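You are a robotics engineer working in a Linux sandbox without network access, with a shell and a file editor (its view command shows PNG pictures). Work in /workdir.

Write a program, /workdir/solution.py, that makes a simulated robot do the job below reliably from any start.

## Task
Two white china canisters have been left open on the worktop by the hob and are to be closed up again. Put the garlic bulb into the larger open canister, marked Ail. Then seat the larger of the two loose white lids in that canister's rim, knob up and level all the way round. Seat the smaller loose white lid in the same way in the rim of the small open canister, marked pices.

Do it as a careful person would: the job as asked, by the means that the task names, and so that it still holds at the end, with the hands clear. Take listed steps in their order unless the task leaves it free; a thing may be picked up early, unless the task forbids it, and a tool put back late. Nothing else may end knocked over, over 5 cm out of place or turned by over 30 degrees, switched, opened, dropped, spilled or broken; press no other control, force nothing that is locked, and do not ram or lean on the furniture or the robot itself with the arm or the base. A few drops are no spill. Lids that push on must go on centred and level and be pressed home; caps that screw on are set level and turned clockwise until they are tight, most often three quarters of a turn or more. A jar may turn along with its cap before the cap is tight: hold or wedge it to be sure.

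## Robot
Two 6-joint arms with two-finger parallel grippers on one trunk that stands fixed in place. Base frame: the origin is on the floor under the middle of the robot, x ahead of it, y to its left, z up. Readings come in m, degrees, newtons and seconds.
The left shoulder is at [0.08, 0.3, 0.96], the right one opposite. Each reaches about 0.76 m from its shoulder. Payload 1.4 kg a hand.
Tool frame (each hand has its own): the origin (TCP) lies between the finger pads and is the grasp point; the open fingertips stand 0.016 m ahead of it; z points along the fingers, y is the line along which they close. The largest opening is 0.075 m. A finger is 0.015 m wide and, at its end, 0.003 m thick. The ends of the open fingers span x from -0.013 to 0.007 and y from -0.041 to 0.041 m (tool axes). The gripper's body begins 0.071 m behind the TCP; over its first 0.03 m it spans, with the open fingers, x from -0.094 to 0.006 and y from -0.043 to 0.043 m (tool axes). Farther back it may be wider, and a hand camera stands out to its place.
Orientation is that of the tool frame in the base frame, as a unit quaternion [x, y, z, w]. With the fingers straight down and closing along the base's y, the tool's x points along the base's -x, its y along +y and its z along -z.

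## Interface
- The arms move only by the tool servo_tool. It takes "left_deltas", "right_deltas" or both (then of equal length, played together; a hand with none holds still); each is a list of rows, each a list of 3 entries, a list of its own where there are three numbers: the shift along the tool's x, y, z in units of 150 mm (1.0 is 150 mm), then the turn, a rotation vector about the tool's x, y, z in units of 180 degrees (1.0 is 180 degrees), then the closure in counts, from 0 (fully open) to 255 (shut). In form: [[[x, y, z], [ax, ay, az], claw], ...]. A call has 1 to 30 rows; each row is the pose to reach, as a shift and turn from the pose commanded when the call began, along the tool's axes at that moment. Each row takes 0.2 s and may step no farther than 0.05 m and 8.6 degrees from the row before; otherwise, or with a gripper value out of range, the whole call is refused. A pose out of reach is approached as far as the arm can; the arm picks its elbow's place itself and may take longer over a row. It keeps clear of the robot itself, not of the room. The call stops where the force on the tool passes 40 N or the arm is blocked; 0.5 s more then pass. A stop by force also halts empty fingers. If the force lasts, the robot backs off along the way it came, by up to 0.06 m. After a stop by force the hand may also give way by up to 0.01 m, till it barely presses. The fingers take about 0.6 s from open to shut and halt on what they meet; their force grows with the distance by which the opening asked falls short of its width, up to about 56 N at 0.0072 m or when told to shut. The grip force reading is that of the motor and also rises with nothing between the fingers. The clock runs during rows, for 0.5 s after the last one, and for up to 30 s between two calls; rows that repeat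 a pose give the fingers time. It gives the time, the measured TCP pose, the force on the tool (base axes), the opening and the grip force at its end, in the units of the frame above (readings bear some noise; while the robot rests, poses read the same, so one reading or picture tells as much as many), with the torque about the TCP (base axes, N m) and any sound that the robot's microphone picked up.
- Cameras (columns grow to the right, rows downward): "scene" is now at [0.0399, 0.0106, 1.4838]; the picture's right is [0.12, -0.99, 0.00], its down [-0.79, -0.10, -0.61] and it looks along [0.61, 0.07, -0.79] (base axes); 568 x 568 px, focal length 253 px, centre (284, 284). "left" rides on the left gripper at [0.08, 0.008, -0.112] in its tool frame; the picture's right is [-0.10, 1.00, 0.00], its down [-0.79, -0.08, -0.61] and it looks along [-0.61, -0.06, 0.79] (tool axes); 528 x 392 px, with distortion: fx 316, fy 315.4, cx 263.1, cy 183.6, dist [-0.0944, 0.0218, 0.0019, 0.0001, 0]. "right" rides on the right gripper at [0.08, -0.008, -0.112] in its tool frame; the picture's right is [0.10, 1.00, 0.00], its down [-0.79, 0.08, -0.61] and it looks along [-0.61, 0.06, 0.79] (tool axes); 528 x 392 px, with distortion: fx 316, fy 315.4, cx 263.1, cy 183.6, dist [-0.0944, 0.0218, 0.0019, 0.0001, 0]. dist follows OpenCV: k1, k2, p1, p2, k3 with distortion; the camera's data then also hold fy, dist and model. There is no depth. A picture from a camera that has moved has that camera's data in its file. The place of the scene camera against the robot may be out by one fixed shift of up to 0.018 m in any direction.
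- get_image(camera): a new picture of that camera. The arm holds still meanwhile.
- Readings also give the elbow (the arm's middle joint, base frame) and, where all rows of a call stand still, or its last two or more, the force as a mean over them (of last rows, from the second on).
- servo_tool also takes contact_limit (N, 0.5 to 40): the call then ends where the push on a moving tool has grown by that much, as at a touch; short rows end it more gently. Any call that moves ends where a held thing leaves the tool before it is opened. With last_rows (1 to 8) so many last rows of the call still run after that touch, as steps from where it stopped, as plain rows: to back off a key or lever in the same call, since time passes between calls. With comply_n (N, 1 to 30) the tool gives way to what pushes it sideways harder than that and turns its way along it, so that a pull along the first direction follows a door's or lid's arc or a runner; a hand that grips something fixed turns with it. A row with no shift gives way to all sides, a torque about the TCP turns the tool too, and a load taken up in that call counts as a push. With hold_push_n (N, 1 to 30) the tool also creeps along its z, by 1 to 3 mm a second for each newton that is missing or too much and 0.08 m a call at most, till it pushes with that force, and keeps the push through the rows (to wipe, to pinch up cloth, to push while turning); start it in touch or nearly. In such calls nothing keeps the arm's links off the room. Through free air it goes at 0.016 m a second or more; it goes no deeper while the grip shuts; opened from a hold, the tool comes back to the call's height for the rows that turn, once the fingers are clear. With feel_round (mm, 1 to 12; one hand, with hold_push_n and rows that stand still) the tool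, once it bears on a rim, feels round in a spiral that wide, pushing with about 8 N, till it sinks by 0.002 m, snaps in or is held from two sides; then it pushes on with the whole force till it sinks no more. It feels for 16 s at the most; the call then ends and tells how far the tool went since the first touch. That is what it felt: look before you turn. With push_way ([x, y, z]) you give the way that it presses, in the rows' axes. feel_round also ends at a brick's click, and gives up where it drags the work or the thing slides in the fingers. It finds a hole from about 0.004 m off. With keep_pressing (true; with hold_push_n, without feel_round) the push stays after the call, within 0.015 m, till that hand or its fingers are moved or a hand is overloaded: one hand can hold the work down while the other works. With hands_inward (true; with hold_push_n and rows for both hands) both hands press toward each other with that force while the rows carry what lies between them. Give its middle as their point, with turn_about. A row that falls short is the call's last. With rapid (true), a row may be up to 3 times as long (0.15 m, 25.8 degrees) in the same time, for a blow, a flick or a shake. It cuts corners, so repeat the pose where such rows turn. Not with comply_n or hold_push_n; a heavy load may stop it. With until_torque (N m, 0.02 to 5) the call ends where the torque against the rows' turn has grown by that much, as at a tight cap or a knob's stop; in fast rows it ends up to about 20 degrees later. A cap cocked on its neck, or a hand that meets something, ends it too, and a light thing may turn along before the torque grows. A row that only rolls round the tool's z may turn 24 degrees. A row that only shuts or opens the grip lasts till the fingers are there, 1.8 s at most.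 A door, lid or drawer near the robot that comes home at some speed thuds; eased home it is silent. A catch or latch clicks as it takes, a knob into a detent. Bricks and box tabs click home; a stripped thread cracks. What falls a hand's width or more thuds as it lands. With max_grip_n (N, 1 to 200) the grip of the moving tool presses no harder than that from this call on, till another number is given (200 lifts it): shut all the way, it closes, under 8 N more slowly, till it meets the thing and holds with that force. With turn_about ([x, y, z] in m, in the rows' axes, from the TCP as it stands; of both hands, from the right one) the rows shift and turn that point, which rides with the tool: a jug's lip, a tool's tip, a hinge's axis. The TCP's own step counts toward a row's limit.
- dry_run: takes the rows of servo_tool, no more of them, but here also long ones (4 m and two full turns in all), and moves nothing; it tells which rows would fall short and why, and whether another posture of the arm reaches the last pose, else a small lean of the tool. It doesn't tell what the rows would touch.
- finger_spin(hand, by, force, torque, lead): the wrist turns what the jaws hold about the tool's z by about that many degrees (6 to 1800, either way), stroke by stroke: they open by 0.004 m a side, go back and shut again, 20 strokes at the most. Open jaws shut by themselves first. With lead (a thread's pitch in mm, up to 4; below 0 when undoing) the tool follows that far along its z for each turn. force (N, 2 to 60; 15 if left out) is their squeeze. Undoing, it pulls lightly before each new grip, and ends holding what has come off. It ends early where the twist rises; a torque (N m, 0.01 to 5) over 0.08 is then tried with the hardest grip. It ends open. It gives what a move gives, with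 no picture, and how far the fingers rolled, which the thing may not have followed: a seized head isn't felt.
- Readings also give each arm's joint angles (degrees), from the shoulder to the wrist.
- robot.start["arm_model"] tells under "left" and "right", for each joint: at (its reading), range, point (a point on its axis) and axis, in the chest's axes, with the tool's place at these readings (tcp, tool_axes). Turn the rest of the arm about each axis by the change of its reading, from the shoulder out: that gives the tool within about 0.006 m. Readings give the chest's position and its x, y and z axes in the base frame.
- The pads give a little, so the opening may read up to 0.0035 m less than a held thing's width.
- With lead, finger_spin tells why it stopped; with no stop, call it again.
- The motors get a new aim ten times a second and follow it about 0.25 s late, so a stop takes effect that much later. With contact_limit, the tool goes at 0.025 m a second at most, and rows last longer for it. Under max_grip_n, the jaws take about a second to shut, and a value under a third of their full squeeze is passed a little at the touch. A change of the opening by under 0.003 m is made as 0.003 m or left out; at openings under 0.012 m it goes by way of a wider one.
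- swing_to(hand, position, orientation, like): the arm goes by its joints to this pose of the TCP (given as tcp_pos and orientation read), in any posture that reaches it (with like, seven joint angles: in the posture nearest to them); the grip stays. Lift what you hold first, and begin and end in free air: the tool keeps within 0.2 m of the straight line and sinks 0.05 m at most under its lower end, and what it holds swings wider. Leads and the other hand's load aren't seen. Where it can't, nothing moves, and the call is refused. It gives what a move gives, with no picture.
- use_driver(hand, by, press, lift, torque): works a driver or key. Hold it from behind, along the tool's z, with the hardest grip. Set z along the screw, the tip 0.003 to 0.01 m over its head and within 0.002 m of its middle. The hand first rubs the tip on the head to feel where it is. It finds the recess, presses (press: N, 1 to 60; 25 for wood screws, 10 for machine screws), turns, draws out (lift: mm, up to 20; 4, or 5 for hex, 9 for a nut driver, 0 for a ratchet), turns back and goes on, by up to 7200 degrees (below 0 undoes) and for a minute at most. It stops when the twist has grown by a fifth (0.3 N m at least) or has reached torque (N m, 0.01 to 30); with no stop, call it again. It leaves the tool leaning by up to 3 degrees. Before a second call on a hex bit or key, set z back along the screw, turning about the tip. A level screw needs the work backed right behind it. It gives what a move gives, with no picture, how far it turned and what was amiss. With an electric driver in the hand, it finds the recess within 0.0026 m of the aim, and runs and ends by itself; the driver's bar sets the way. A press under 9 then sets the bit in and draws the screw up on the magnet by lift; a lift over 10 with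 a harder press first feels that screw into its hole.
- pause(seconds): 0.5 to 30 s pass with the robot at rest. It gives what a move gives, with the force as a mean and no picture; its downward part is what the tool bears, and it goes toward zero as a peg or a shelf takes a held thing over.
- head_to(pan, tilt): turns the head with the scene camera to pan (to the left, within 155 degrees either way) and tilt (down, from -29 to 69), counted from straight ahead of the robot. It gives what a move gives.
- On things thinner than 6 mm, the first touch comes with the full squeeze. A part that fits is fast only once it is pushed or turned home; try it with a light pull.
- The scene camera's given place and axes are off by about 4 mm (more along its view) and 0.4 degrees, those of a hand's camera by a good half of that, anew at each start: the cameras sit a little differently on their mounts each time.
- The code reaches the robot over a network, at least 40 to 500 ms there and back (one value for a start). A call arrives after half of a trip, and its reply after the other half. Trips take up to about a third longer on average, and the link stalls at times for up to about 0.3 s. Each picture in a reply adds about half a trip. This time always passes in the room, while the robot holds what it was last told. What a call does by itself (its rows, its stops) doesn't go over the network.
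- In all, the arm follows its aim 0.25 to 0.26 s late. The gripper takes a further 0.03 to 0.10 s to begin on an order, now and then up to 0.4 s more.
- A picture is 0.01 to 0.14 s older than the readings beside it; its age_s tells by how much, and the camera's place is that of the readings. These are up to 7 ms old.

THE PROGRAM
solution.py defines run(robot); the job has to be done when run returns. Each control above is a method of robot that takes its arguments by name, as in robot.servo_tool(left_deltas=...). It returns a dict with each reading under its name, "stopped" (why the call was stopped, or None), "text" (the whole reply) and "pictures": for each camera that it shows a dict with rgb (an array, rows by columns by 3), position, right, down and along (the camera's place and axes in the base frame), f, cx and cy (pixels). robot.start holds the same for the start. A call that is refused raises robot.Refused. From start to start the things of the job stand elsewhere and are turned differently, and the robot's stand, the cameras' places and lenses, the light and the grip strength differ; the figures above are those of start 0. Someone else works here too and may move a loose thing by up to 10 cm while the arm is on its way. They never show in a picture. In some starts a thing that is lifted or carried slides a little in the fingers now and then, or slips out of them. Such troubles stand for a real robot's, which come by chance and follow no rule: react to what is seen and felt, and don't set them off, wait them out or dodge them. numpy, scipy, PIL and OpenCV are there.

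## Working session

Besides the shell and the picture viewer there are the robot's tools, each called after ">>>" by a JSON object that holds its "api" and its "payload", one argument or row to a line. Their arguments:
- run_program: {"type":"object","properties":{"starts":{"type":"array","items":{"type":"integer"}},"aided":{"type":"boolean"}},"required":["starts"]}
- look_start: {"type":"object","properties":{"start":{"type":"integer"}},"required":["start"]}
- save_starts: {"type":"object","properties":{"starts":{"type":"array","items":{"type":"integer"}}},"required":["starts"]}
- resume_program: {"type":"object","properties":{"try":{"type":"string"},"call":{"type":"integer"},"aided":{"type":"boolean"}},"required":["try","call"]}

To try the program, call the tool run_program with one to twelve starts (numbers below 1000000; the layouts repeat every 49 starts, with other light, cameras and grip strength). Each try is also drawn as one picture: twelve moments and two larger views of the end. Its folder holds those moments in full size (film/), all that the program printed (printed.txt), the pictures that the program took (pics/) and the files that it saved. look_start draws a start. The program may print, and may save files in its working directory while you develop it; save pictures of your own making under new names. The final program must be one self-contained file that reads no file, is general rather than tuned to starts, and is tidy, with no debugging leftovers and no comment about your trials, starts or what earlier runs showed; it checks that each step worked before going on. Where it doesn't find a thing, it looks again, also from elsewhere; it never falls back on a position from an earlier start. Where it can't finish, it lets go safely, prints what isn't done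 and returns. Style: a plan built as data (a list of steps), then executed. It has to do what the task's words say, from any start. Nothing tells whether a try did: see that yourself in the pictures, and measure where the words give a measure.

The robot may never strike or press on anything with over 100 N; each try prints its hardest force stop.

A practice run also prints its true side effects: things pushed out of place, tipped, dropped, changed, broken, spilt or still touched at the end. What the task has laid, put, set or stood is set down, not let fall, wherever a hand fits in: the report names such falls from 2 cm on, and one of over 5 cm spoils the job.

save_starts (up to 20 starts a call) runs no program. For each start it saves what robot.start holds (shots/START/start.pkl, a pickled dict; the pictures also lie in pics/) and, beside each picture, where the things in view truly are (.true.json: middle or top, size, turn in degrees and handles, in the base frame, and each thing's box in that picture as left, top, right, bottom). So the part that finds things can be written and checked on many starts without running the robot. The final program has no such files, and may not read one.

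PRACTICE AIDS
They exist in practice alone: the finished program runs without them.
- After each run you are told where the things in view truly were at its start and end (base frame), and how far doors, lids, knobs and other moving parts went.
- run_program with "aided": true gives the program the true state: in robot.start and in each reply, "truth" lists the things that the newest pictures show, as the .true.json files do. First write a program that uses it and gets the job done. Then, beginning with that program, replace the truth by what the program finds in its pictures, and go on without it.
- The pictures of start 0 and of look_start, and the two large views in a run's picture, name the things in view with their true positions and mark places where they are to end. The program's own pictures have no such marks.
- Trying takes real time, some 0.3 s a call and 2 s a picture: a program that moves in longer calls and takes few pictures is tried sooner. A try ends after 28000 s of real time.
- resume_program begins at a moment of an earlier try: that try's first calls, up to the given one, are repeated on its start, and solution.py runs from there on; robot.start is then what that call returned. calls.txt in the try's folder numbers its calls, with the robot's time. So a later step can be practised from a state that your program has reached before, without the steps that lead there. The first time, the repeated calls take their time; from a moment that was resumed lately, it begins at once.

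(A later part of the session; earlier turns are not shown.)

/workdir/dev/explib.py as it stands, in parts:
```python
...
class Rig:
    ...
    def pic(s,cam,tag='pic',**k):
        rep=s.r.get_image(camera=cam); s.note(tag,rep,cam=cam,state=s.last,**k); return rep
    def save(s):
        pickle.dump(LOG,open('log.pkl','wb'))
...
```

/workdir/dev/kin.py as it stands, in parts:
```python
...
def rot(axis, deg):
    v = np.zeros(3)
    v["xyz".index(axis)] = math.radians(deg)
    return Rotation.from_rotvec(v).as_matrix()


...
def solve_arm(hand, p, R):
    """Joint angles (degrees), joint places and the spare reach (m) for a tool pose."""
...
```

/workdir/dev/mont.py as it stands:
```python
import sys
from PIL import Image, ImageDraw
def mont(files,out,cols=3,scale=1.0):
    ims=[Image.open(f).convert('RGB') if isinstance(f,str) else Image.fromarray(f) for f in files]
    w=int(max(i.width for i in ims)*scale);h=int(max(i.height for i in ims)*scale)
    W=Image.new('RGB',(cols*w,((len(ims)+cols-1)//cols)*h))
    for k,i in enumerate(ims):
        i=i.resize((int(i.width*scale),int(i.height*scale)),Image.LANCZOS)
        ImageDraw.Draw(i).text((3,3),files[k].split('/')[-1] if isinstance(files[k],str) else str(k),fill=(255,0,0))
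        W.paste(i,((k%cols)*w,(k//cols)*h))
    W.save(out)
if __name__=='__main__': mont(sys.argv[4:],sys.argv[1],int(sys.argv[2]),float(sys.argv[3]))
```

```bash
cd /workdir/dev; cat > vis0.py <<'E'
import cv2, math, pickle, numpy as np
from scipy.spatial.transform import Rotation
from kin import *
class View:
    def __init__(s,pic):
        s.rgb=pic['rgb']; s.img=pic['rgb'].astype(np.float32)
        s.p=np.array(pic['position'],float)
        u,_,vt=np.linalg.svd(np.array([pic['right'],pic['down'],pic['along']]).T); s.R=u@vt
        s.f=np.array([pic['f'],pic.get('fy',pic['f'])]); s.c=np.array([pic['cx'],pic['cy']])
        s.k=np.array(pic.get('dist',np.zeros(5)),float)
        s.h,s.w=s.rgb.shape[:2]
        s.blue=cv2.GaussianBlur(s.img[...,2],(0,0),0.7)
    def norm(s,P):
        q=(P-s.p)@s.R
        return q[...,:2]/np.maximum(q[...,2:],0.01)
    def project(s,P):
        n=s.norm(P);x,y=n[...,0],n[...,1];r2=np.minimum(x*x+y*y,2.5);k=s.k
        g=1+r2*(k[0]+r2*(k[1]+r2*k[4]))
        return np.stack([x*g+2*k[2]*x*y+k[3]*(r2+2*x*x),y*g+k[2]*(r2+2*y*y)+2*k[3]*x*y],-1)*s.f+s.c
def sample(im,uv):
    uv=uv.astype(np.float32)
    return cv2.remap(im,uv[...,0],uv[...,1],cv2.INTER_LINEAR,borderMode=cv2.BORDER_REPLICATE)
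def squircle(n,N,asp=1.0,radial=False):
    t=np.arange(N)*2*np.pi/N;c,s=np.cos(t),np.sin(t)
    if radial:
        r=(abs(c)**n+abs(s)**n)**(-1/n); return np.c_[r*c,asp*r*s]
    return np.c_[np.sign(c)*abs(c)**(2/n),asp*np.sign(s)*abs(s)**(2/n)]
def lathe(sec,prof):
    return np.concatenate([np.c_[sec*r,np.full(len(sec),z)] for r,z in prof])
def hull_samples(V,p,R,view,spacing):
    W=p+V@R.T;n=view.norm(W)
    idx=cv2.convexHull((n*1000).astype(np.float32),returnPoints=False)[:,0]
    return loop_samples(V,idx,p,R,view,spacing)
def loop_samples(V,idx,p,R,view,spacing):
    uv=view.project(p+V[idx]@R.T);e=np.roll(uv,-1,0)-uv;L=np.linalg.norm(e,axis=1)+1e-9
    cum=np.r_[0,np.cumsum(L)];s=np.arange(spacing/2,cum[-1],spacing)
    k=np.searchsorted(cum,s)-1;t=(s-cum[k])/L[k]
    a,b=idx[k],np.roll(idx,-1)[k]
    X=V[a]*(1-t[:,None])+V[b]*t[:,None]
    nr=np.c_[e[k,1],-e[k,0]]/L[k,None]
    if np.sum(uv[:,0]*e[:,1]-uv[:,1]*e[:,0])<0: nr=-nr
    return X,nr,(a,b,t),uv
def inside(poly,uv,m=0):
    poly=poly.astype(np.float32)
    return np.array([cv2.pointPolygonTest(poly,(float(u),float(v)),True)>-m for u,v in uv],bool)
def load(run):
    L=pickle.load(open(f'/workdir/runs/{run}/log.pkl','rb'));out=[]
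    for i,e in enumerate(L):
        if e['tag']=='pic' and e['cam']!='scene':
            out.append(dict(id=f'{run}:{i}',hand=e['cam'],pic=e['rep']['pictures'][e['cam']],state=e['state'],truth={x['name']:x for x in e['rep'].get('truth',[])},target=e.get('target')))
    return out
E
cd /workdir/runs; python3 /workdir/dev/mont.py /tmp/a.png 5 0.7 $(ls 007_start0/pics/*{right,left}.png 007_start2/pics/*{right,left}.png | grep -v 000_ | head -25)
```

```text
(no output)
```

View /tmp/a.png

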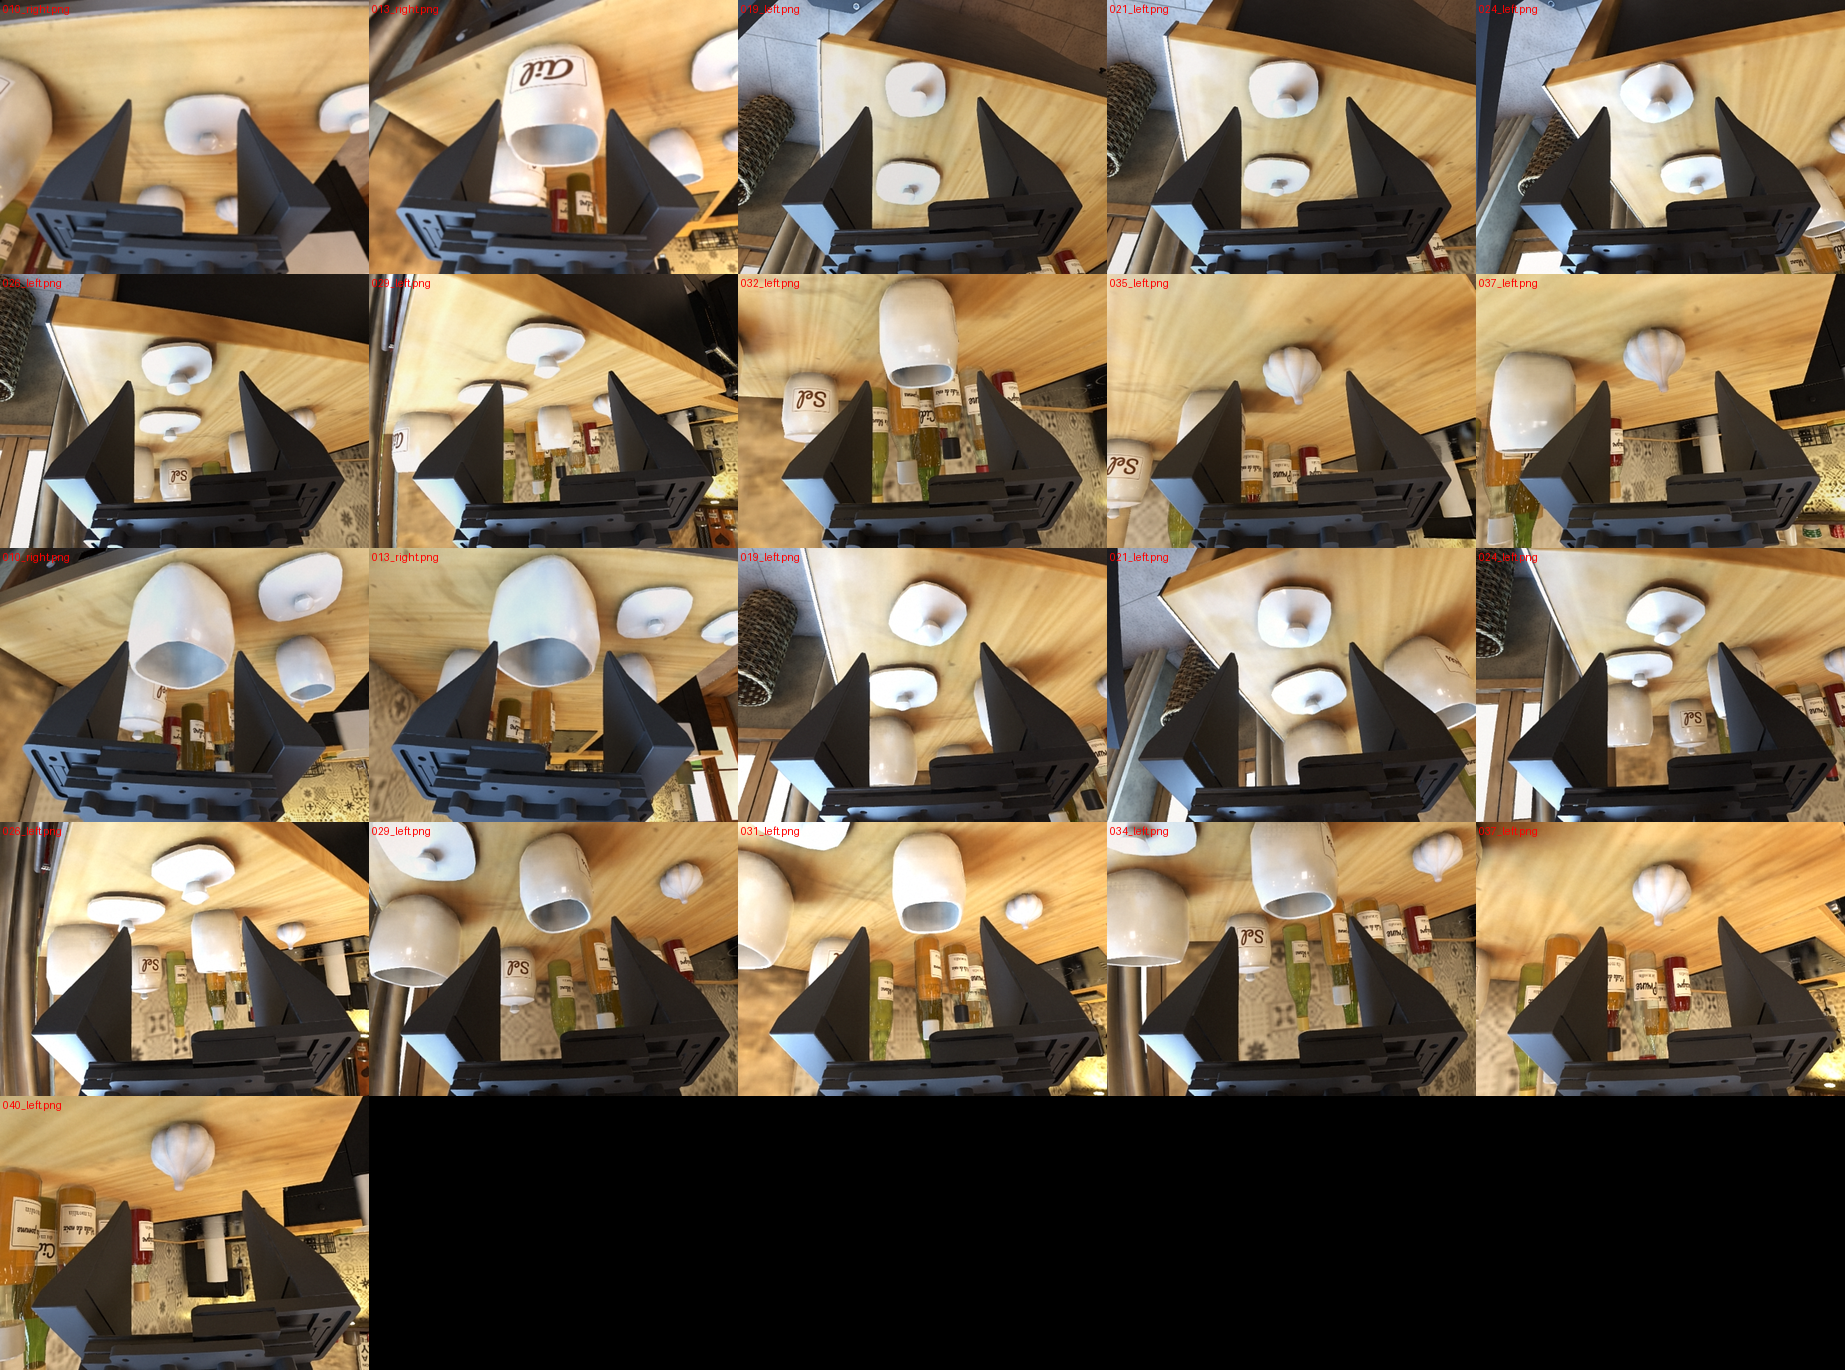

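```bash
cd /workdir/dev; cat > /tmp/rect.py <<'E'
import sys; sys.path.insert(0,'/workdir/dev')
from vis0 import *
from PIL import Image
D=load('007_start0')+load('007_start2')+load('007_start12')+load('005_start0')
sel=[(2,'spice canister lid',0.908),(3,'spice canister lid',0.908),(12,'spice canister lid',0.908),(13,'spice canister lid',0.908),(10,'garlic canister lid',0.908),(2,'garlic canister lid',0.908),(10,'garlic canister',1.01),(1,'garlic canister',1.01)]
out=[]
for k,n,z in sel:
    d=D[k];v=View(d['pic']);t=d['truth'][n]
    S=0.06 if 'spice' in n else 0.085
    g=np.linspace(-S,S,440);X,Y=np.meshgrid(g,-g)
    P=np.stack([X,Y,0*X],-1)@rot('z',t['yaw']).T+[t['centre'][0],t['centre'][1],z]
    out.append(sample(v.rgb,v.project(P)))
Image.fromarray(np.vstack([np.hstack(out[:4]),np.hstack(out[4:])])).save('/tmp/a.png')
E
python3 /tmp/rect.py
```

```text
(no output)
```

View /tmp/a.png

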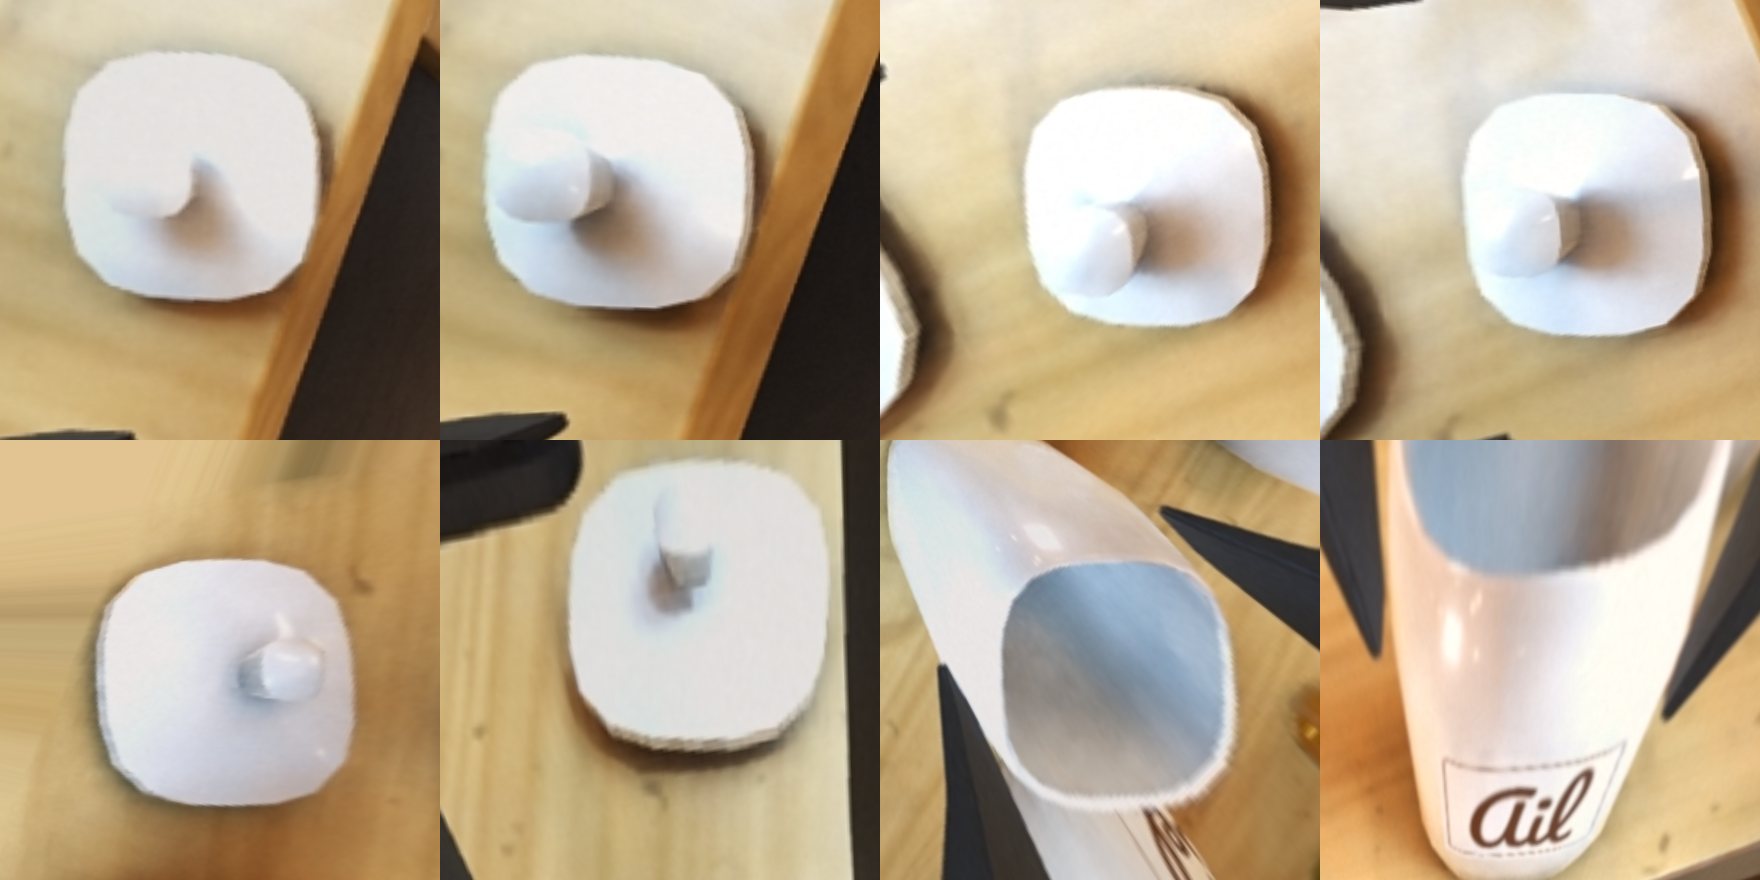

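```bash
cd /workdir/dev; cat > bundle.py <<'E'
import sys
from vis0 import *
from scipy.optimize import least_squares
from scipy.sparse import lil_matrix
from PIL import Image
np.set_printoptions(precision=4,suppress=True,linewidth=170)
ZF=np.array([0,.04,.12,.25,.4,.55,.7,.85,1.0])
GZ=np.array([0.0,0.003,0.008,0.014,0.020,0.026,0.032,0.037])
P0=dict(nl=[3.0],asp=[1.0],big=[.0485,.0095,.016,.020],small=[.0335,.0095,.016,.020],fl0=[0.006],knob=[.007,.0105,.032,.004,.037],nc=[3.0],
  cb=list(0.055*np.array([.78,.84,.91,.97,1,1,.97,.93,.87])),cs=list(0.038*np.array([.78,.84,.91,.97,1,1,.97,.93,.87])),mouth=[.044,.029],
  gar=[.012,.019,.025,.028,.028,.025,.019,.010])
NL,NC,RAD=18,36,True
def shapes(P):
    S={}
    for n,k in (('garlic canister lid','big'),('spice canister lid','small')):
        sec=squircle(P['nl'][0],NL,P['asp'][0],RAD);a,z1,z2,z3=P[k];r0,r1,z4,r2,z5=P['knob']
        S[n]=[lathe(sec,[(a,P['fl0'][0]),(a,z1),(a*.6,z2),(r0,z3)]),lathe(sec,[(r0,z3),(r1,z4),(r2,z5)])]
    sec=squircle(P['nc'][0],NC,1,True)
    S['garlic canister']=[lathe(sec,zip(P['cb'],ZF*.11)),lathe(sec,[(P['mouth'][0],.11)])]
    S['spice canister']=[lathe(sec,zip(P['cs'],ZF*.088)),lathe(sec,[(P['mouth'][1],.088)])]
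    S['garlic bulb']=[lathe(squircle(2,24),zip(P['gar'],GZ))]
    return S
def pack(P): return np.concatenate([P[k] for k in P0])
def unpack(x):
    o={};i=0
    for k in P0: o[k]=x[i:i+len(P0[k])];i+=len(P0[k])
    return o
def setcam(d,c):
    v=d['v'];v.p=d['p0']+c[:3];v.R=Rotation.from_rotvec(c[3:]).as_matrix()@d['R0']
def opose(d,n,O):
    t=d['truth'][n];o=O.get((d['id'].split(':')[0],n,tuple(t['centre'])),np.zeros(3))
    return np.array([t['centre'][0]+o[0],t['centre'][1]+o[1],0.9]),rot('z',t['yaw']+np.degrees(o[2]))
def samples(d,S,O,spacing=4):
    v=d['v'];out=[];polys=[]
    names=[n for n in S if n in d['truth'] and d['truth'][n]['tilt']==0]
    names.sort(key=lambda n:np.linalg.norm(np.array(d['truth'][n]['centre'])-v.p))
    for n in names:
        p,R=opose(d,n,O)
        if ((p-v.p)@v.R)[2]<0.07 or np.abs(v.norm(p)).max()>1.2: continue
        H=[hull_samples(V,p,R,v,spacing) for V in S[n]]
        for k,(X,nr,abt,poly) in enumerate(H):
            uv=v.project(p+X@R.T);ok=(uv[:,0]>4)&(uv[:,0]<v.w-5)&(uv[:,1]>4)&(uv[:,1]<v.h-5)
            if not ok.any(): continue
            sign=1
            if n.endswith('lid'): ok&=~inside(H[1-k][3],uv,1)
            elif k==1:
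                sign=-1
                if v.p[2]<p[2]+S[n][1][0,2]+0.025: continue
            for q in polys: ok&=~inside(q,uv,2)
            ok&=sample(d['dark'],uv[None])[0]<0.1
            if ok.sum(): out.append(dict(n=n,k=k,a=abt[0][ok],b=abt[1][ok],t=abt[2][ok],nr=nr[ok],uv=uv[ok],sign=sign))
        polys+=[h[3] for h in H]
    return out
def search(v,s,L):
    t=np.arange(-L-1,L+1.01,0.5);pr=sample(v.blue,s['uv'][:,None]+t[None,:,None]*s['nr'][:,None])
    g=(pr[:,:-4]-pr[:,4:])*s['sign'];t=t[2:-2]
    k=np.argmax(g*np.exp(-0.5*(t/(L*0.8))**2),1).clip(1,len(t)-2);i=np.arange(len(k))
    a,b,c=g[i,k-1],g[i,k],g[i,k+1];off=np.clip(0.5*(a-c)/np.minimum(a-2*b+c,-1e-3),-1,1)*0.5
    return t[k]+off,np.clip(b-6,0,30)/30
def resid(d,S,O):
    r=[]
    for s in d['S']:
        V=S[s['n']][s['k']];p,R=opose(d,s['n'],O)
        X=V[s['a']]*(1-s['t'][:,None])+V[s['b']]*s['t'][:,None]
        r.append(np.sum((d['v'].project(p+X@R.T)-s['hit'])*s['nr'],1)*s['w'])
    return np.concatenate(r) if r else np.zeros(0)
def match(d,S,O,L):
    d['S']=samples(d,S,O)
    for s in d['S']:
        off,w=search(d['v'],s,L);s['hit']=s['uv']+off[:,None]*s['nr'];s['w']=w
def prep(d):
    d['v']=v=View(d['pic']);d['p0'],d['R0']=v.p.copy(),v.R.copy();d['c']=np.zeros(6)
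    m=(v.img.max(2)<95).astype(np.uint8);m[:110]=0
    m=cv2.morphologyEx(m,cv2.MORPH_OPEN,np.ones((3,3)));n,lab,st,_=cv2.connectedComponentsWithStats(m)
    m=np.isin(lab,[i for i in range(1,n) if st[i,4]>3000]);m[290:]=1
    d['dark']=cv2.dilate(m.astype(np.uint8),np.ones((9,9))).astype(np.float32)
def coarse(d,S,O):
    v=d['v'];b=cv2.GaussianBlur(v.blue,(0,0),2);best=None
    keep=d['dark'];d['dark']=keep*0
    for dz in (-0.02,-0.01,0,0.01):
      for df in (-0.01,0,0.01):
        c=np.r_[d['R0'][:,2]*df+[0,0,dz],0,0,0];setcam(d,c);ss=samples(d,S,O,8)
        if not ss: continue
        uv=np.concatenate([s['uv'] for s in ss]);nr=np.concatenate([s['nr']*s['sign'] for s in ss])
        sh=np.stack(np.meshgrid(np.arange(-40,41,3),np.arange(-50,51,3)),-1).reshape(-1,2)
        U=uv[None]+sh[:,None];g=np.clip(sample(b,U-2*nr)-sample(b,U+2*nr),0,35)*(1-sample(keep,U))
        sc=g.mean(1);k=sc.argmax()
        if best is None or sc[k]>best[0]:
            c[3:]=d['R0']@np.array([sh[k][1]/316,-sh[k][0]/316,0]);best=(sc[k],c)
    d['dark']=keep
    if best: d['c']=best[1]
    setcam(d,d['c'])
def fitcam(d,S,O,Ls=(10,7,5,4,3,2.5)):
    for L in Ls:
        setcam(d,d['c']);match(d,S,O,L)
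        def f(c): setcam(d,c);return np.r_[resid(d,S,O),c[:3]/0.02,c[3:]/0.1]
        d['c']=least_squares(f,d['c'],loss='cauchy',f_scale=L/4,x_scale=0.01,max_nfev=8).x
    setcam(d,d['c']);match(d,S,O,2.5);r=resid(d,S,O)
    w=np.concatenate([s['w'] for s in d['S']]) if d['S'] else np.zeros(1)
    d['q']=np.mean((w>0.3)&(abs(r)<w)) if len(r) else 0;d['n']=len(r)
def draw(d,S,O,z=1):
    im=cv2.resize(d['v'].rgb,None,fx=z,fy=z,interpolation=cv2.INTER_CUBIC)
    for s in samples(d,S,O,3):
        for u in s['uv']: cv2.circle(im,(int((u[0]+.5)*z),int((u[1]+.5)*z)),0 if z<3 else 1,(255,0,0),-1)
    return im
def joint(D,P,O,fixed=()):
    keys=sorted({(d['id'].split(':')[0],s['n'],tuple(d['truth'][s['n']]['centre'])) for d in D for s in d['S']})
    x0=np.r_[pack(P),np.concatenate([O.get(k,np.zeros(3)) for k in keys]),np.concatenate([d['c'] for d in D])];ns=len(pack(P));no=3*len(keys)
    pr=pack({k:[(1e-6 if k in fixed else 0.5 if k in('nl','nc') else 0.05 if k=='asp' else 0.003)]*len(v) for k,v in P0.items()})
    def f(x):
        S=shapes(unpack(x[:ns]));O={k:x[ns+3*i:ns+3*i+3] for i,k in enumerate(keys)};r=[]
        for i,d in enumerate(D):
            setcam(d,x[ns+no+6*i:][:6]);r.append(resid(d,S,O))
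        return np.concatenate(r+[(x[:ns]-pack(P0))/pr,x[ns:ns+no]/np.tile([.0001,.0001,.003],len(keys))])
    m=len(f(x0));J=lil_matrix((m,len(x0)),dtype=int);J[:,:ns+no]=1;i0=0
    for i,d in enumerate(D):
        n=sum(len(s['w']) for s in d['S']);J[i0:i0+n,ns+no+6*i:ns+no+6*i+6]=1;i0+=n
    x=x0.copy()
    from scipy.optimize._numdiff import approx_derivative,group_columns
    gr=group_columns(J)
    for it in range(3):
        r=f(x);A=approx_derivative(f,x,method='2-point',abs_step=1e-6,sparsity=(J,gr)).toarray()
        w=np.ones(m);w[:i0]=1/(1+(r[:i0]/0.6)**2)
        x=x-np.linalg.solve(A.T@(A*w[:,None])+1e-3*np.eye(len(x)),A.T@(w*r))
    r=f(x)
    for i,d in enumerate(D): d['c']=x[ns+no+6*i:][:6]
    cost={}
    for d in D:
        S=shapes(unpack(x[:ns]));O={k:x[ns+3*i:ns+3*i+3] for i,k in enumerate(keys)};rr=resid(d,S,O);i=0
        for s in d['S']: cost.setdefault(s['n'],[]).append(np.minimum(abs(rr[i:i+len(s['w'])]),1.5));i+=len(s['w'])
    print({k:round(float(np.concatenate(v).mean()),3) for k,v in cost.items()})
    return unpack(x[:ns]),O
if __name__=='__main__':
    D=load('007_start0')+load('007_start2')+load('007_start12')+load('005_start0')[1:]+load('006_start0')[2:6]
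    P=dict(P0);O={};S=shapes(P)
    for d in D: prep(d);coarse(d,S,O);fitcam(d,S,O)
    print([(i,round(d['q'],2),d['n']) for i,d in enumerate(D)])
    G=[d for d in D if d['q']>0.3 and d['n']>80]
    for it in range(4):
        for d in G: setcam(d,d['c']);match(d,S,O,4 if it<2 else 2.5)
        P,O=joint(G,P,O);S=shapes(P)
    for k,v in P.items(): print(k,v)
    for d in D: fitcam(d,S,O)
    print([(i,round(d['q'],2)) for i,d in enumerate(D)])
    pickle.dump((P,O,D),open('/tmp/b.pkl','wb'))
E
time python3 bundle.py | sed 's/np.float64//g'
```

```text
[(0, (0.74), 200), (1, (0.6), 327), (2, (0.98), 113), (3, (0.95), 132), (4, (0.82), 136), (5, (0.84), 171), (6, (0.76), 224), (7, (0.62), 183), (8, (0.53), 101), (9, (0.47), 156), (10, (0.66), 397), (11, (0.67), 329), (12, (0.76), 187), (13, (0.6), 252), (14, (0.52), 230), (15, (0.71), 290), (16, (0.62), 370), (17, (0.58), 322), (18, (0.53), 353), (19, (0.79), 61), (20, (0.6), 67), (21, (0.75), 198), (22, (0.73), 160), (23, (0.52), 217), (24, (0.73), 241), (25, (0.59), 266), (26, (0.67), 293), (27, (0.67), 121), (28, (0.56), 112), (29, (0.65), 133), (30, (0.53), 142), (31, (0.86), 129), (32, (0.83), 162), (33, (0.63), 311), (34, (0.71), 274), (35, (0.71), 277), (36, (0.69), 244), (37, (0.51), 72), (38, (0.78), 117), (39, (0.68), 182), (40, (0.73), 258), (41, (0.8), 199), (42, (0.69), 59)]
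{'garlic canister lid': 0.404, 'garlic canister': 0.442, 'spice canister lid': 0.435, 'spice canister': 0.398, 'garlic bulb': 0.743}
{'garlic canister lid': 0.401, 'garlic canister': 0.368, 'spice canister lid': 0.438, 'spice canister': 0.368, 'garlic bulb': 0.72}
{'garlic canister lid': 0.381, 'garlic canister': 0.313, 'spice canister lid': 0.429, 'spice canister': 0.33, 'garlic bulb': 0.609}
{'garlic canister lid': 0.378, 'garlic canister': 0.305, 'spice canister lid': 0.416, 'spice canister': 0.329, 'garlic bulb': 0.614}
nl [3.0114]
asp [1.007]
big [0.0483 0.0096 0.0156 0.0201]
small [0.0329 0.0097 0.0162 0.0202]
fl0 [0.0053]
knob [0.0074 0.0109 0.0315 0.0047 0.0362]
nc [2.9155]
cb [0.0469 0.0487 0.0525 0.0552 0.055  0.055  0.0554 0.0521 0.0471]
cs [0.0322 0.0337 0.0363 0.0381 0.038  0.038  0.0381 0.0357 0.0324]
mouth [0.0425 0.0282]
gar [0.0053 0.0131 0.0261 0.028  0.0271 0.0244 0.0188 0.0083]
[(0, (0.82)), (1, (0.87)), (2, (0.98)), (3, (0.97)), (4, (0.84)), (5, (0.87)), (6, (0.79)), (7, (0.86)), (8, (0.59)), (9, (0.58)), (10, (0.88)), (11, (0.93)), (12, (0.86)), (13, (0.7)), (14, (0.83)), (15, (0.76)), (16, (0.82)), (17, (0.84)), (18, (0.74)), (19, (0.72)), (20, (0.7)), (21, (0.81)), (22, (0.82)), (23, (0.81)), (24, (0.78)), (25, (0.84)), (26, (0.9)), (27, (0.74)), (28, (0.59)), (29, (0.72)), (30, (0.57)), (31, (0.77)), (32, (0.9)), (33, (0.86)), (34, (0.84)), (35, (0.77)), (36, (0.77)), (37, (0.61)), (38, (0.87)), (39, (0.74)), (40, (0.88)), (41, (0.85)), (42, (0.72))]
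real	0m56.688s
user	0m57.110s
sys	0m1.999s
```

```bash
cd /workdir/dev; cat > /tmp/b2.py <<'E'
import sys; sys.path.insert(0,'/workdir/dev')
import bundle as B
from bundle import *
P,O,D=pickle.load(open('/tmp/b.pkl','rb'))
S=shapes(P)
for d in D:
    s=d['state'];h=d['hand'];p=np.array(s[h+'_tcp_pos']);R=Rotation.from_quat(s[h+'_orientation']).as_matrix()
    Rc=Rotation.from_rotvec(d['c'][3:]).as_matrix()
    tcp=d['p0']+d['c'][:3]+Rc@(p-d['p0'])
    q=solve_arm(h,p,R)[0];A=rot('z',q[0])
    if d['n']>110: print(d['id'],h[0],q.round(0),'dTCP(arm frame)',(A.T@(tcp-p)*1000).round(1),'rot',np.degrees(A.T@d['c'][3:]).round(1))
for NL,RAD in ((16,1),(18,1),(18,0),(20,1),(20,0),(22,1),(24,1)):
    B.NL,B.RAD=NL,RAD;Pp,Oo=dict(P),dict(O);G=[D[i] for i in (2,3,4,5,6,12,13,14,15,21,22,39,40,41)]
    for it in range(2):
        for d in G: setcam(d,d['c']);match(d,shapes(Pp),Oo,2.5)
        Pp,Oo=joint(G,Pp,Oo) 
    print(NL,RAD,Pp['nl'],Pp['asp'],Pp['big'],Pp['small'])
E
python3 /tmp/b2.py | cut -c1-150
```

```text
007_start0:8 r [38. 46. 37. 83.  0.  0.] dTCP(arm frame) [-12.  -12.9  -4.9] rot [ 1.3  4.7 -1.1]
007_start0:11 r [16. 38. 35. 81.  0. -0.] dTCP(arm frame) [-14.1  -6.9 -22.8] rot [ 1.6  7.7 -0.9]
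007_start0:16 l [-29.  13.  81.  85.  -0.  -0.] dTCP(arm frame) [-3.8  4.8  0.3] rot [2.6 2.  2.4]
007_start0:18 l [-29.   2. 101.  66.  -0.  -0.] dTCP(arm frame) [-4.9  4.4 -2.5] rot [2.3 2.2 2.7]
007_start0:20 l [-27.   2. 101.  67.  -5.  26.] dTCP(arm frame) [-7.4  6.   0.1] rot [2.2 2.6 2.4]
007_start0:22 l [-28. -19. 124.  45.  -1.   0.] dTCP(arm frame) [-5.1  4.8 -5.9] rot [1.2 2.6 3.1]
007_start0:24 l [-42. -22. 129.  40.  23. -31.] dTCP(arm frame) [-3.8  3.2 -6.1] rot [1.2 1.8 2.4]
007_start0:27 l [-17.  39.  47.  53.   0.  -0.] dTCP(arm frame) [-6.5 -1.4 -7.1] rot [0.4 2.5 2.9]
007_start0:32 l [-14.  24.  81.  39.  19. -25.] dTCP(arm frame) [-2.2  0.  -7.2] rot [1.1 1.4 1.9]
007_start2:9 r [24. 24. 57. 73. -0.  0.] dTCP(arm frame) [-6.  -0.8  1.8] rot [ 1.6  1.6 -0.3]
007_start2:11 r [ 19.  29.  51.  77.  10. -22.] dTCP(arm frame) [-5.  -0.5  2.2] rot [ 1.7  1.8 -0.1]
007_start2:16 l [-31.   6.  95.  66.  -0.   0.] dTCP(arm frame) [ 4.1 -7.6  0.3] rot [ 2.  -4.2  0.3]
007_start2:18 l [-29.   7.  94.  68.  -5.  26.] dTCP(arm frame) [ 3.3 -8.7 -0.5] rot [ 2.  -4.4  0.1]
007_start2:20 l [-31. -14. 121.  43.  -0.   0.] dTCP(arm frame) [ 5.8 -7.1  5.3] rot [ 1.7 -3.7  0.8]
007_start2:22 l [-43. -16. 125.  37.  23. -30.] dTCP(arm frame) [ 6.3 -6.7  7.4] rot [ 1.8 -3.5  0.7]
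007_start2:25 l [-20.  19.  68.  68.   0.  -0.] dTCP(arm frame) [ 3.9 -6.6  5.2] rot [ 1.8 -3.7  0.4]
007_start2:27 l [-24.  23.  62.  71.  10. -23.] dTCP(arm frame) [ 4.6 -5.   5.1] rot [ 1.8 -3.6  0.5]
007_start2:29 l [-20.   8.  92.  41.   0.  -0.] dTCP(arm frame) [ 2.4 -7.6  8.6] rot [ 1.6 -3.7  0.8]
007_start12:11 l [-25.   2. 100.  66.   0.   0.] dTCP(arm frame) [-0.9  4.9 -2.2] rot [ 2.   2.1 -1.6]
007_start12:13 l [-23.   3.  99.  67.  -5.  27.] dTCP(arm frame) [-0.4  2.7 -3.1] rot [ 1.9  1.7 -2. ]
007_start12:15 l [-25. -18. 124.  45.  -1.   1.] dTCP(arm frame) [ 0.6  4.6 -5.8] rot [ 2.4  2.4 -1. ]
007_start12:17 l [-39. -20. 128.  39.  23. -31.] dTCP(arm frame) [-1.3  6.6 -5.6] rot [ 2.   3.4 -1.1]
007_start12:20 l [-7. 24. 60. 70.  0.  0.] dTCP(arm frame) [-1.6  1.  -3.7] rot [ 1.8  1.9 -1.6]
007_start12:22 l [-17.  37.  41.  78.  10. -22.] dTCP(arm frame) [-1.3  3.6 -2.4] rot [ 1.7  2.9 -1.5]
007_start12:25 l [ 6. 35. 55. 78.  0. -0.] dTCP(arm frame) [ 0.9 -1.2 -2.9] rot [ 0.8  2.7 -2.3]
007_start12:27 l [ 7. 36. 53. 81. -5. 26.] dTCP(arm frame) [-1.2 -4.4 -5.3] rot [ 1.   0.  -2.2]
007_start12:29 l [ 6. 11. 95. 45. -0.  0.] dTCP(arm frame) [ 1.4  0.  -4.9] rot [ 1.7  2.5 -1.9]
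007_start12:31 l [ -2.   9. 101.  36.  20. -26.] dTCP(arm frame) [ 0.1  2.1 -3.9] rot [ 1.4  4.1 -1.6]
005_start0:6 r [39. 31. 63. 77.  1.  1.] dTCP(arm frame) [-11.4 -17.2  -2.1] rot [ 1.7  4.8 -0.9]
005_start0:8 r [33. 38. 48. 84.  1. -0.] dTCP(arm frame) [ -9.1 -10.4  -3.4] rot [ 1.   4.4 -1.3]
005_start0:10 r [17. 27. 57. 75. -1. -1.] dTCP(arm frame) [-7.1 -5.2 -6.1] rot [ 1.4  4.6 -0.9]
005_start0:12 r [38.  9. 87. 39. -0.  0.] dTCP(arm frame) [ -9.6 -12.9 -16.7] rot [ 1.7  4.8 -0.2]
005_start0:14 r [ 38.   7. 107.  20.  -0.   0.] dTCP(arm frame) [ -9.7 -13.6 -16.8] rot [ 1.7  4.7 -0.2]
005_start0:16 r [ 38.  13. 106.  16.  -0.  -0.] dTCP(arm frame) [-10.8 -13.9 -16. ] rot [ 1.6  4.9 -0.2]
005_start0:20 l [-38.   9.  85.  69.  -2.   0.] dTCP(arm frame) [-6.8  5.4 -4.3] rot [2.2 2.6 2.7]
006_start0:10 r [38. 58. 19. 78. -0.  0.] dTCP(arm frame) [-21.6 -13.3 -25. ] rot [ 1.   6.6 -1. ]
006_start0:12 r [36. 11. 97. 39.  6. -8.] dTCP(arm frame) [ 19.6 -12.5  34. ] rot [ 1.3 -2.5 -0.3]
006_start0:14 r [ 36.  13. 104.  16.   7.  -8.] dTCP(arm frame) [ -9.1 -13.2 -16.4] rot [ 1.5  5.  -0.1]
{'spice canister lid': 0.434, 'garlic canister lid': 0.43, 'garlic bulb': 0.521, 'spice canister': 0.273, 'garlic canister': 0.208}
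{'spice canister lid': 0.439, 'garlic canister lid': 0.433, 'garlic bulb': 0.527, 'spice canister': 0.272, 'garlic canister': 0.203}
16 1 [3.04] [1.0109] [0.0482 0.0091 0.0152 0.0197] [0.0329 0.0091 0.0157 0.0202]
{'spice canister lid': 0.386, 'garlic canister lid': 0.379, 'garlic bulb': 0.529, 'spice canister': 0.278, 'garlic canister': 0.222}
{'spice canister lid': 0.386, 'garlic canister lid': 0.379, 'garlic bulb': 0.528, 'spice canister': 0.271, 'garlic canister': 0.211}
18 1 [2.991] [1.0098] [0.0482 0.009  0.0152 0.0198] [0.0329 0.009  0.0159 0.02  ]
{'spice canister lid': 0.367, 'garlic canister lid': 0.318, 'garlic bulb': 0.53, 'spice canister': 0.283, 'garlic canister': 0.22}
{'spice canister lid': 0.364, 'garlic canister lid': 0.328, 'garlic bulb': 0.53, 'spice canister': 0.275, 'garlic canister': 0.21}
18 0 [2.8142] [1.0084] [0.0485 0.0091 0.0151 0.0196] [0.0332 0.009  0.0157 0.0202]
{'spice canister lid': 0.315, 'garlic canister lid': 0.249, 'garlic bulb': 0.551, 'spice canister': 0.285, 'garlic canister': 0.225}
{'spice canister lid': 0.315, 'garlic canister lid': 0.245, 'garlic bulb': 0.55, 'spice canister': 0.278, 'garlic canister': 0.212}
20 1 [2.9675] [1.0096] [0.0482 0.009  0.0151 0.0198] [0.033  0.009  0.0157 0.02  ]
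{'spice canister lid': 0.37, 'garlic canister lid': 0.337, 'garlic bulb': 0.545, 'spice canister': 0.282, 'garlic canister': 0.221}
{'spice canister lid': 0.372, 'garlic canister lid': 0.343, 'garlic bulb': 0.534, 'spice canister': 0.275, 'garlic canister': 0.212}
20 0 [2.7809] [1.0103] [0.0485 0.009  0.0152 0.0199] [0.0332 0.0089 0.0158 0.0199]
{'spice canister lid': 0.369, 'garlic canister lid': 0.346, 'garlic bulb': 0.538, 'spice canister': 0.282, 'garlic canister': 0.221}
{'spice canister lid': 0.368, 'garlic canister lid': 0.338, 'garlic bulb': 0.564, 'spice canister': 0.279, 'garlic canister': 0.212}
22 1 [2.9349] [1.0111] [0.0481 0.0089 0.0151 0.0199] [0.0329 0.0089 0.0156 0.0199]
{'spice canister lid': 0.365, 'garlic canister lid': 0.334, 'garlic bulb': 0.54, 'spice canister': 0.28, 'garlic canister': 0.219}
{'spice canister lid': 0.366, 'garlic canister lid': 0.337, 'garlic bulb': 0.526, 'spice canister': 0.279, 'garlic canister': 0.211}
24 1 [2.887] [1.0102] [0.0481 0.009  0.0152 0.0198] [0.0329 0.009  0.0156 0.02  ]
```

```bash
cd /workdir/dev; cat > /tmp/b3.py <<'E'
import sys; sys.path.insert(0,'/workdir/dev')
import bundle as B
from bundle import *
P,O,D=pickle.load(open('/tmp/b.pkl','rb'))
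B.NL=20;B.NC=40
B.P0.update(nl=[3.0],asp=[1.0],cb=[.0468,.055,.055,.0473],cs=[.0323,.038,.038,.0327],kz=[.18,.73],gz=[0.0,0.004,0.009,0.016,0.024,0.030,0.036],gar=[.012,.021,.0265,.028,.026,.021,.011],stem=[.006,.003,.051])
def shapes(P):
    S={}
    for n,k in (('garlic canister lid','big'),('spice canister lid','small')):
        sec=squircle(P['nl'][0],20,P['asp'][0],True);a,z1,z2,z3=P[k];r0,r1,z4,r2,z5=P['knob']
        S[n]=[lathe(sec,[(a,P['fl0'][0]),(a,z1),(a*.6,z2),(r0,z3)]),lathe(sec,[(r0,z3),(r1,z4),(r2,z5)])]
    sec=squircle(P['nc'][0],B.NC,1,True);ZF=np.r_[0,P['kz'],1]
    S['garlic canister']=[lathe(sec,zip(P['cb'],ZF*.11)),lathe(sec,[(P['mouth'][0],.11)])]
    S['spice canister']=[lathe(sec,zip(P['cs'],ZF*.088)),lathe(sec,[(P['mouth'][1],.088)])]
    S['garlic bulb']=[lathe(squircle(2,24),zip(P['gar'],P['gz']))]
    return S
B.shapes=shapes
G=[d for i,d in enumerate(D) if d['n']>110 and i not in (1,39,40)]
for NC in (20,24,28,32,40):
    B.NC=NC;Pp=dict(B.P0);Oo=dict(O)
    for it in range(3):
        for d in G: setcam(d,d['c']);match(d,shapes(Pp),Oo,2.5)
        Pp,Oo=joint(G,Pp,Oo,fixed=('asp','gz','stem'))
    print(NC,{k:np.round(v,4).tolist() for k,v in Pp.items()})
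    if NC==20: keep=(Pp,Oo,[d['c'].copy() for d in G])
B.NC=20;Pp,Oo,cs=keep
for d,c in zip(G,cs): d['c']=c;setcam(d,c)
S=shapes(Pp)
for i in (8,9,19,20): fitcam(D[i],S,Oo)
ims=[draw(D[10],S,Oo,3)[:700,450:1100],draw(D[41],S,Oo,3)[:700,450:1100],draw(D[20],S,Oo,3)[:700,450:1100]]
Image.fromarray(np.hstack(ims)[::-1,::-1]).save('/tmp/a.png')
E
python3 /tmp/b3.py | awk 'NR%4==3||NR%4==0' | cut -c1-600
```

```text
{'garlic canister lid': 0.234, 'garlic canister': 0.31, 'spice canister lid': 0.313, 'spice canister': 0.318, 'garlic bulb': 0.61}
20 {'nl': [2.9751], 'asp': [1.0], 'big': [0.0484, 0.0096, 0.0158, 0.0196], 'small': [0.0332, 0.0098, 0.0164, 0.0206], 'fl0': [0.0056], 'knob': [0.0076, 0.011, 0.0316, 0.0047, 0.0363], 'nc': [2.9704], 'cb': [0.0471, 0.0549, 0.0554, 0.0473], 'cs': [0.0325, 0.0379, 0.0382, 0.0325], 'mouth': [0.0427, 0.0282], 'gar': [0.0066, 0.018, 0.027, 0.028, 0.0256, 0.0211, 0.011], 'kz': [0.182, 0.7295], 'gz': [0.0, 0.004, 0.009, 0.016, 0.024, 0.03, 0.036], 'stem': [0.006, 0.003, 0.051]}
{'garlic canister lid': 0.227, 'garlic canister': 0.296, 'spice canister lid': 0.276, 'spice canister': 0.321, 'garlic bulb': 0.598}
24 {'nl': [2.9743], 'asp': [1.0], 'big': [0.0485, 0.0096, 0.0158, 0.0198], 'small': [0.0332, 0.0098, 0.0164, 0.0202], 'fl0': [0.0056], 'knob': [0.0075, 0.011, 0.0316, 0.0046, 0.0364], 'nc': [2.9847], 'cb': [0.0471, 0.0548, 0.0552, 0.0472], 'cs': [0.0324, 0.0378, 0.038, 0.0323], 'mouth': [0.0426, 0.0281], 'gar': [0.0069, 0.0175, 0.0269, 0.028, 0.0256, 0.0212, 0.0111], 'kz': [0.1809, 0.7303], 'gz': [0.0, 0.004, 0.009, 0.016, 0.024, 0.03, 0.036], 'stem': [0.006, 0.003, 0.051]}
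{'garlic canister lid': 0.228, 'garlic canister': 0.267, 'spice canister lid': 0.28, 'spice canister': 0.288, 'garlic bulb': 0.604}
28 {'nl': [2.9751], 'asp': [1.0], 'big': [0.0485, 0.0096, 0.0158, 0.0197], 'small': [0.0333, 0.0099, 0.0165, 0.0203], 'fl0': [0.0056], 'knob': [0.0076, 0.011, 0.0317, 0.0047, 0.0364], 'nc': [2.9595], 'cb': [0.0471, 0.0549, 0.0554, 0.0472], 'cs': [0.0324, 0.0378, 0.0381, 0.0324], 'mouth': [0.0426, 0.0281], 'gar': [0.0071, 0.0177, 0.0269, 0.028, 0.0256, 0.0212, 0.0112], 'kz': [0.183, 0.7307], 'gz': [0.0, 0.004, 0.009, 0.016, 0.024, 0.03, 0.036], 'stem': [0.006, 0.003, 0.051]}
{'garlic canister lid': 0.231, 'garlic canister': 0.29, 'spice canister lid': 0.275, 'spice canister': 0.306, 'garlic bulb': 0.607}
32 {'nl': [2.9737], 'asp': [1.0], 'big': [0.0485, 0.0095, 0.0158, 0.0196], 'small': [0.0333, 0.0098, 0.0164, 0.0202], 'fl0': [0.0056], 'knob': [0.0076, 0.011, 0.0316, 0.0046, 0.0364], 'nc': [2.9315], 'cb': [0.047, 0.0548, 0.0554, 0.0472], 'cs': [0.0324, 0.0378, 0.0381, 0.0324], 'mouth': [0.0426, 0.0281], 'gar': [0.0071, 0.0179, 0.0269, 0.028, 0.0256, 0.0212, 0.011], 'kz': [0.1822, 0.7302], 'gz': [0.0, 0.004, 0.009, 0.016, 0.024, 0.03, 0.036], 'stem': [0.006, 0.003, 0.051]}
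{'garlic canister lid': 0.231, 'garlic canister': 0.275, 'spice canister lid': 0.275, 'spice canister': 0.297, 'garlic bulb': 0.608}
40 {'nl': [2.9754], 'asp': [1.0], 'big': [0.0485, 0.0096, 0.0158, 0.0195], 'small': [0.0332, 0.0098, 0.0165, 0.0202], 'fl0': [0.0056], 'knob': [0.0076, 0.011, 0.0317, 0.0046, 0.0364], 'nc': [2.9292], 'cb': [0.047, 0.0548, 0.0553, 0.0471], 'cs': [0.0323, 0.0378, 0.0381, 0.0324], 'mouth': [0.0425, 0.0281], 'gar': [0.0071, 0.0178, 0.0269, 0.028, 0.0256, 0.0212, 0.0111], 'kz': [0.1826, 0.7303], 'gz': [0.0, 0.004, 0.009, 0.016, 0.024, 0.03, 0.036], 'stem': [0.006, 0.003, 0.051]}
```

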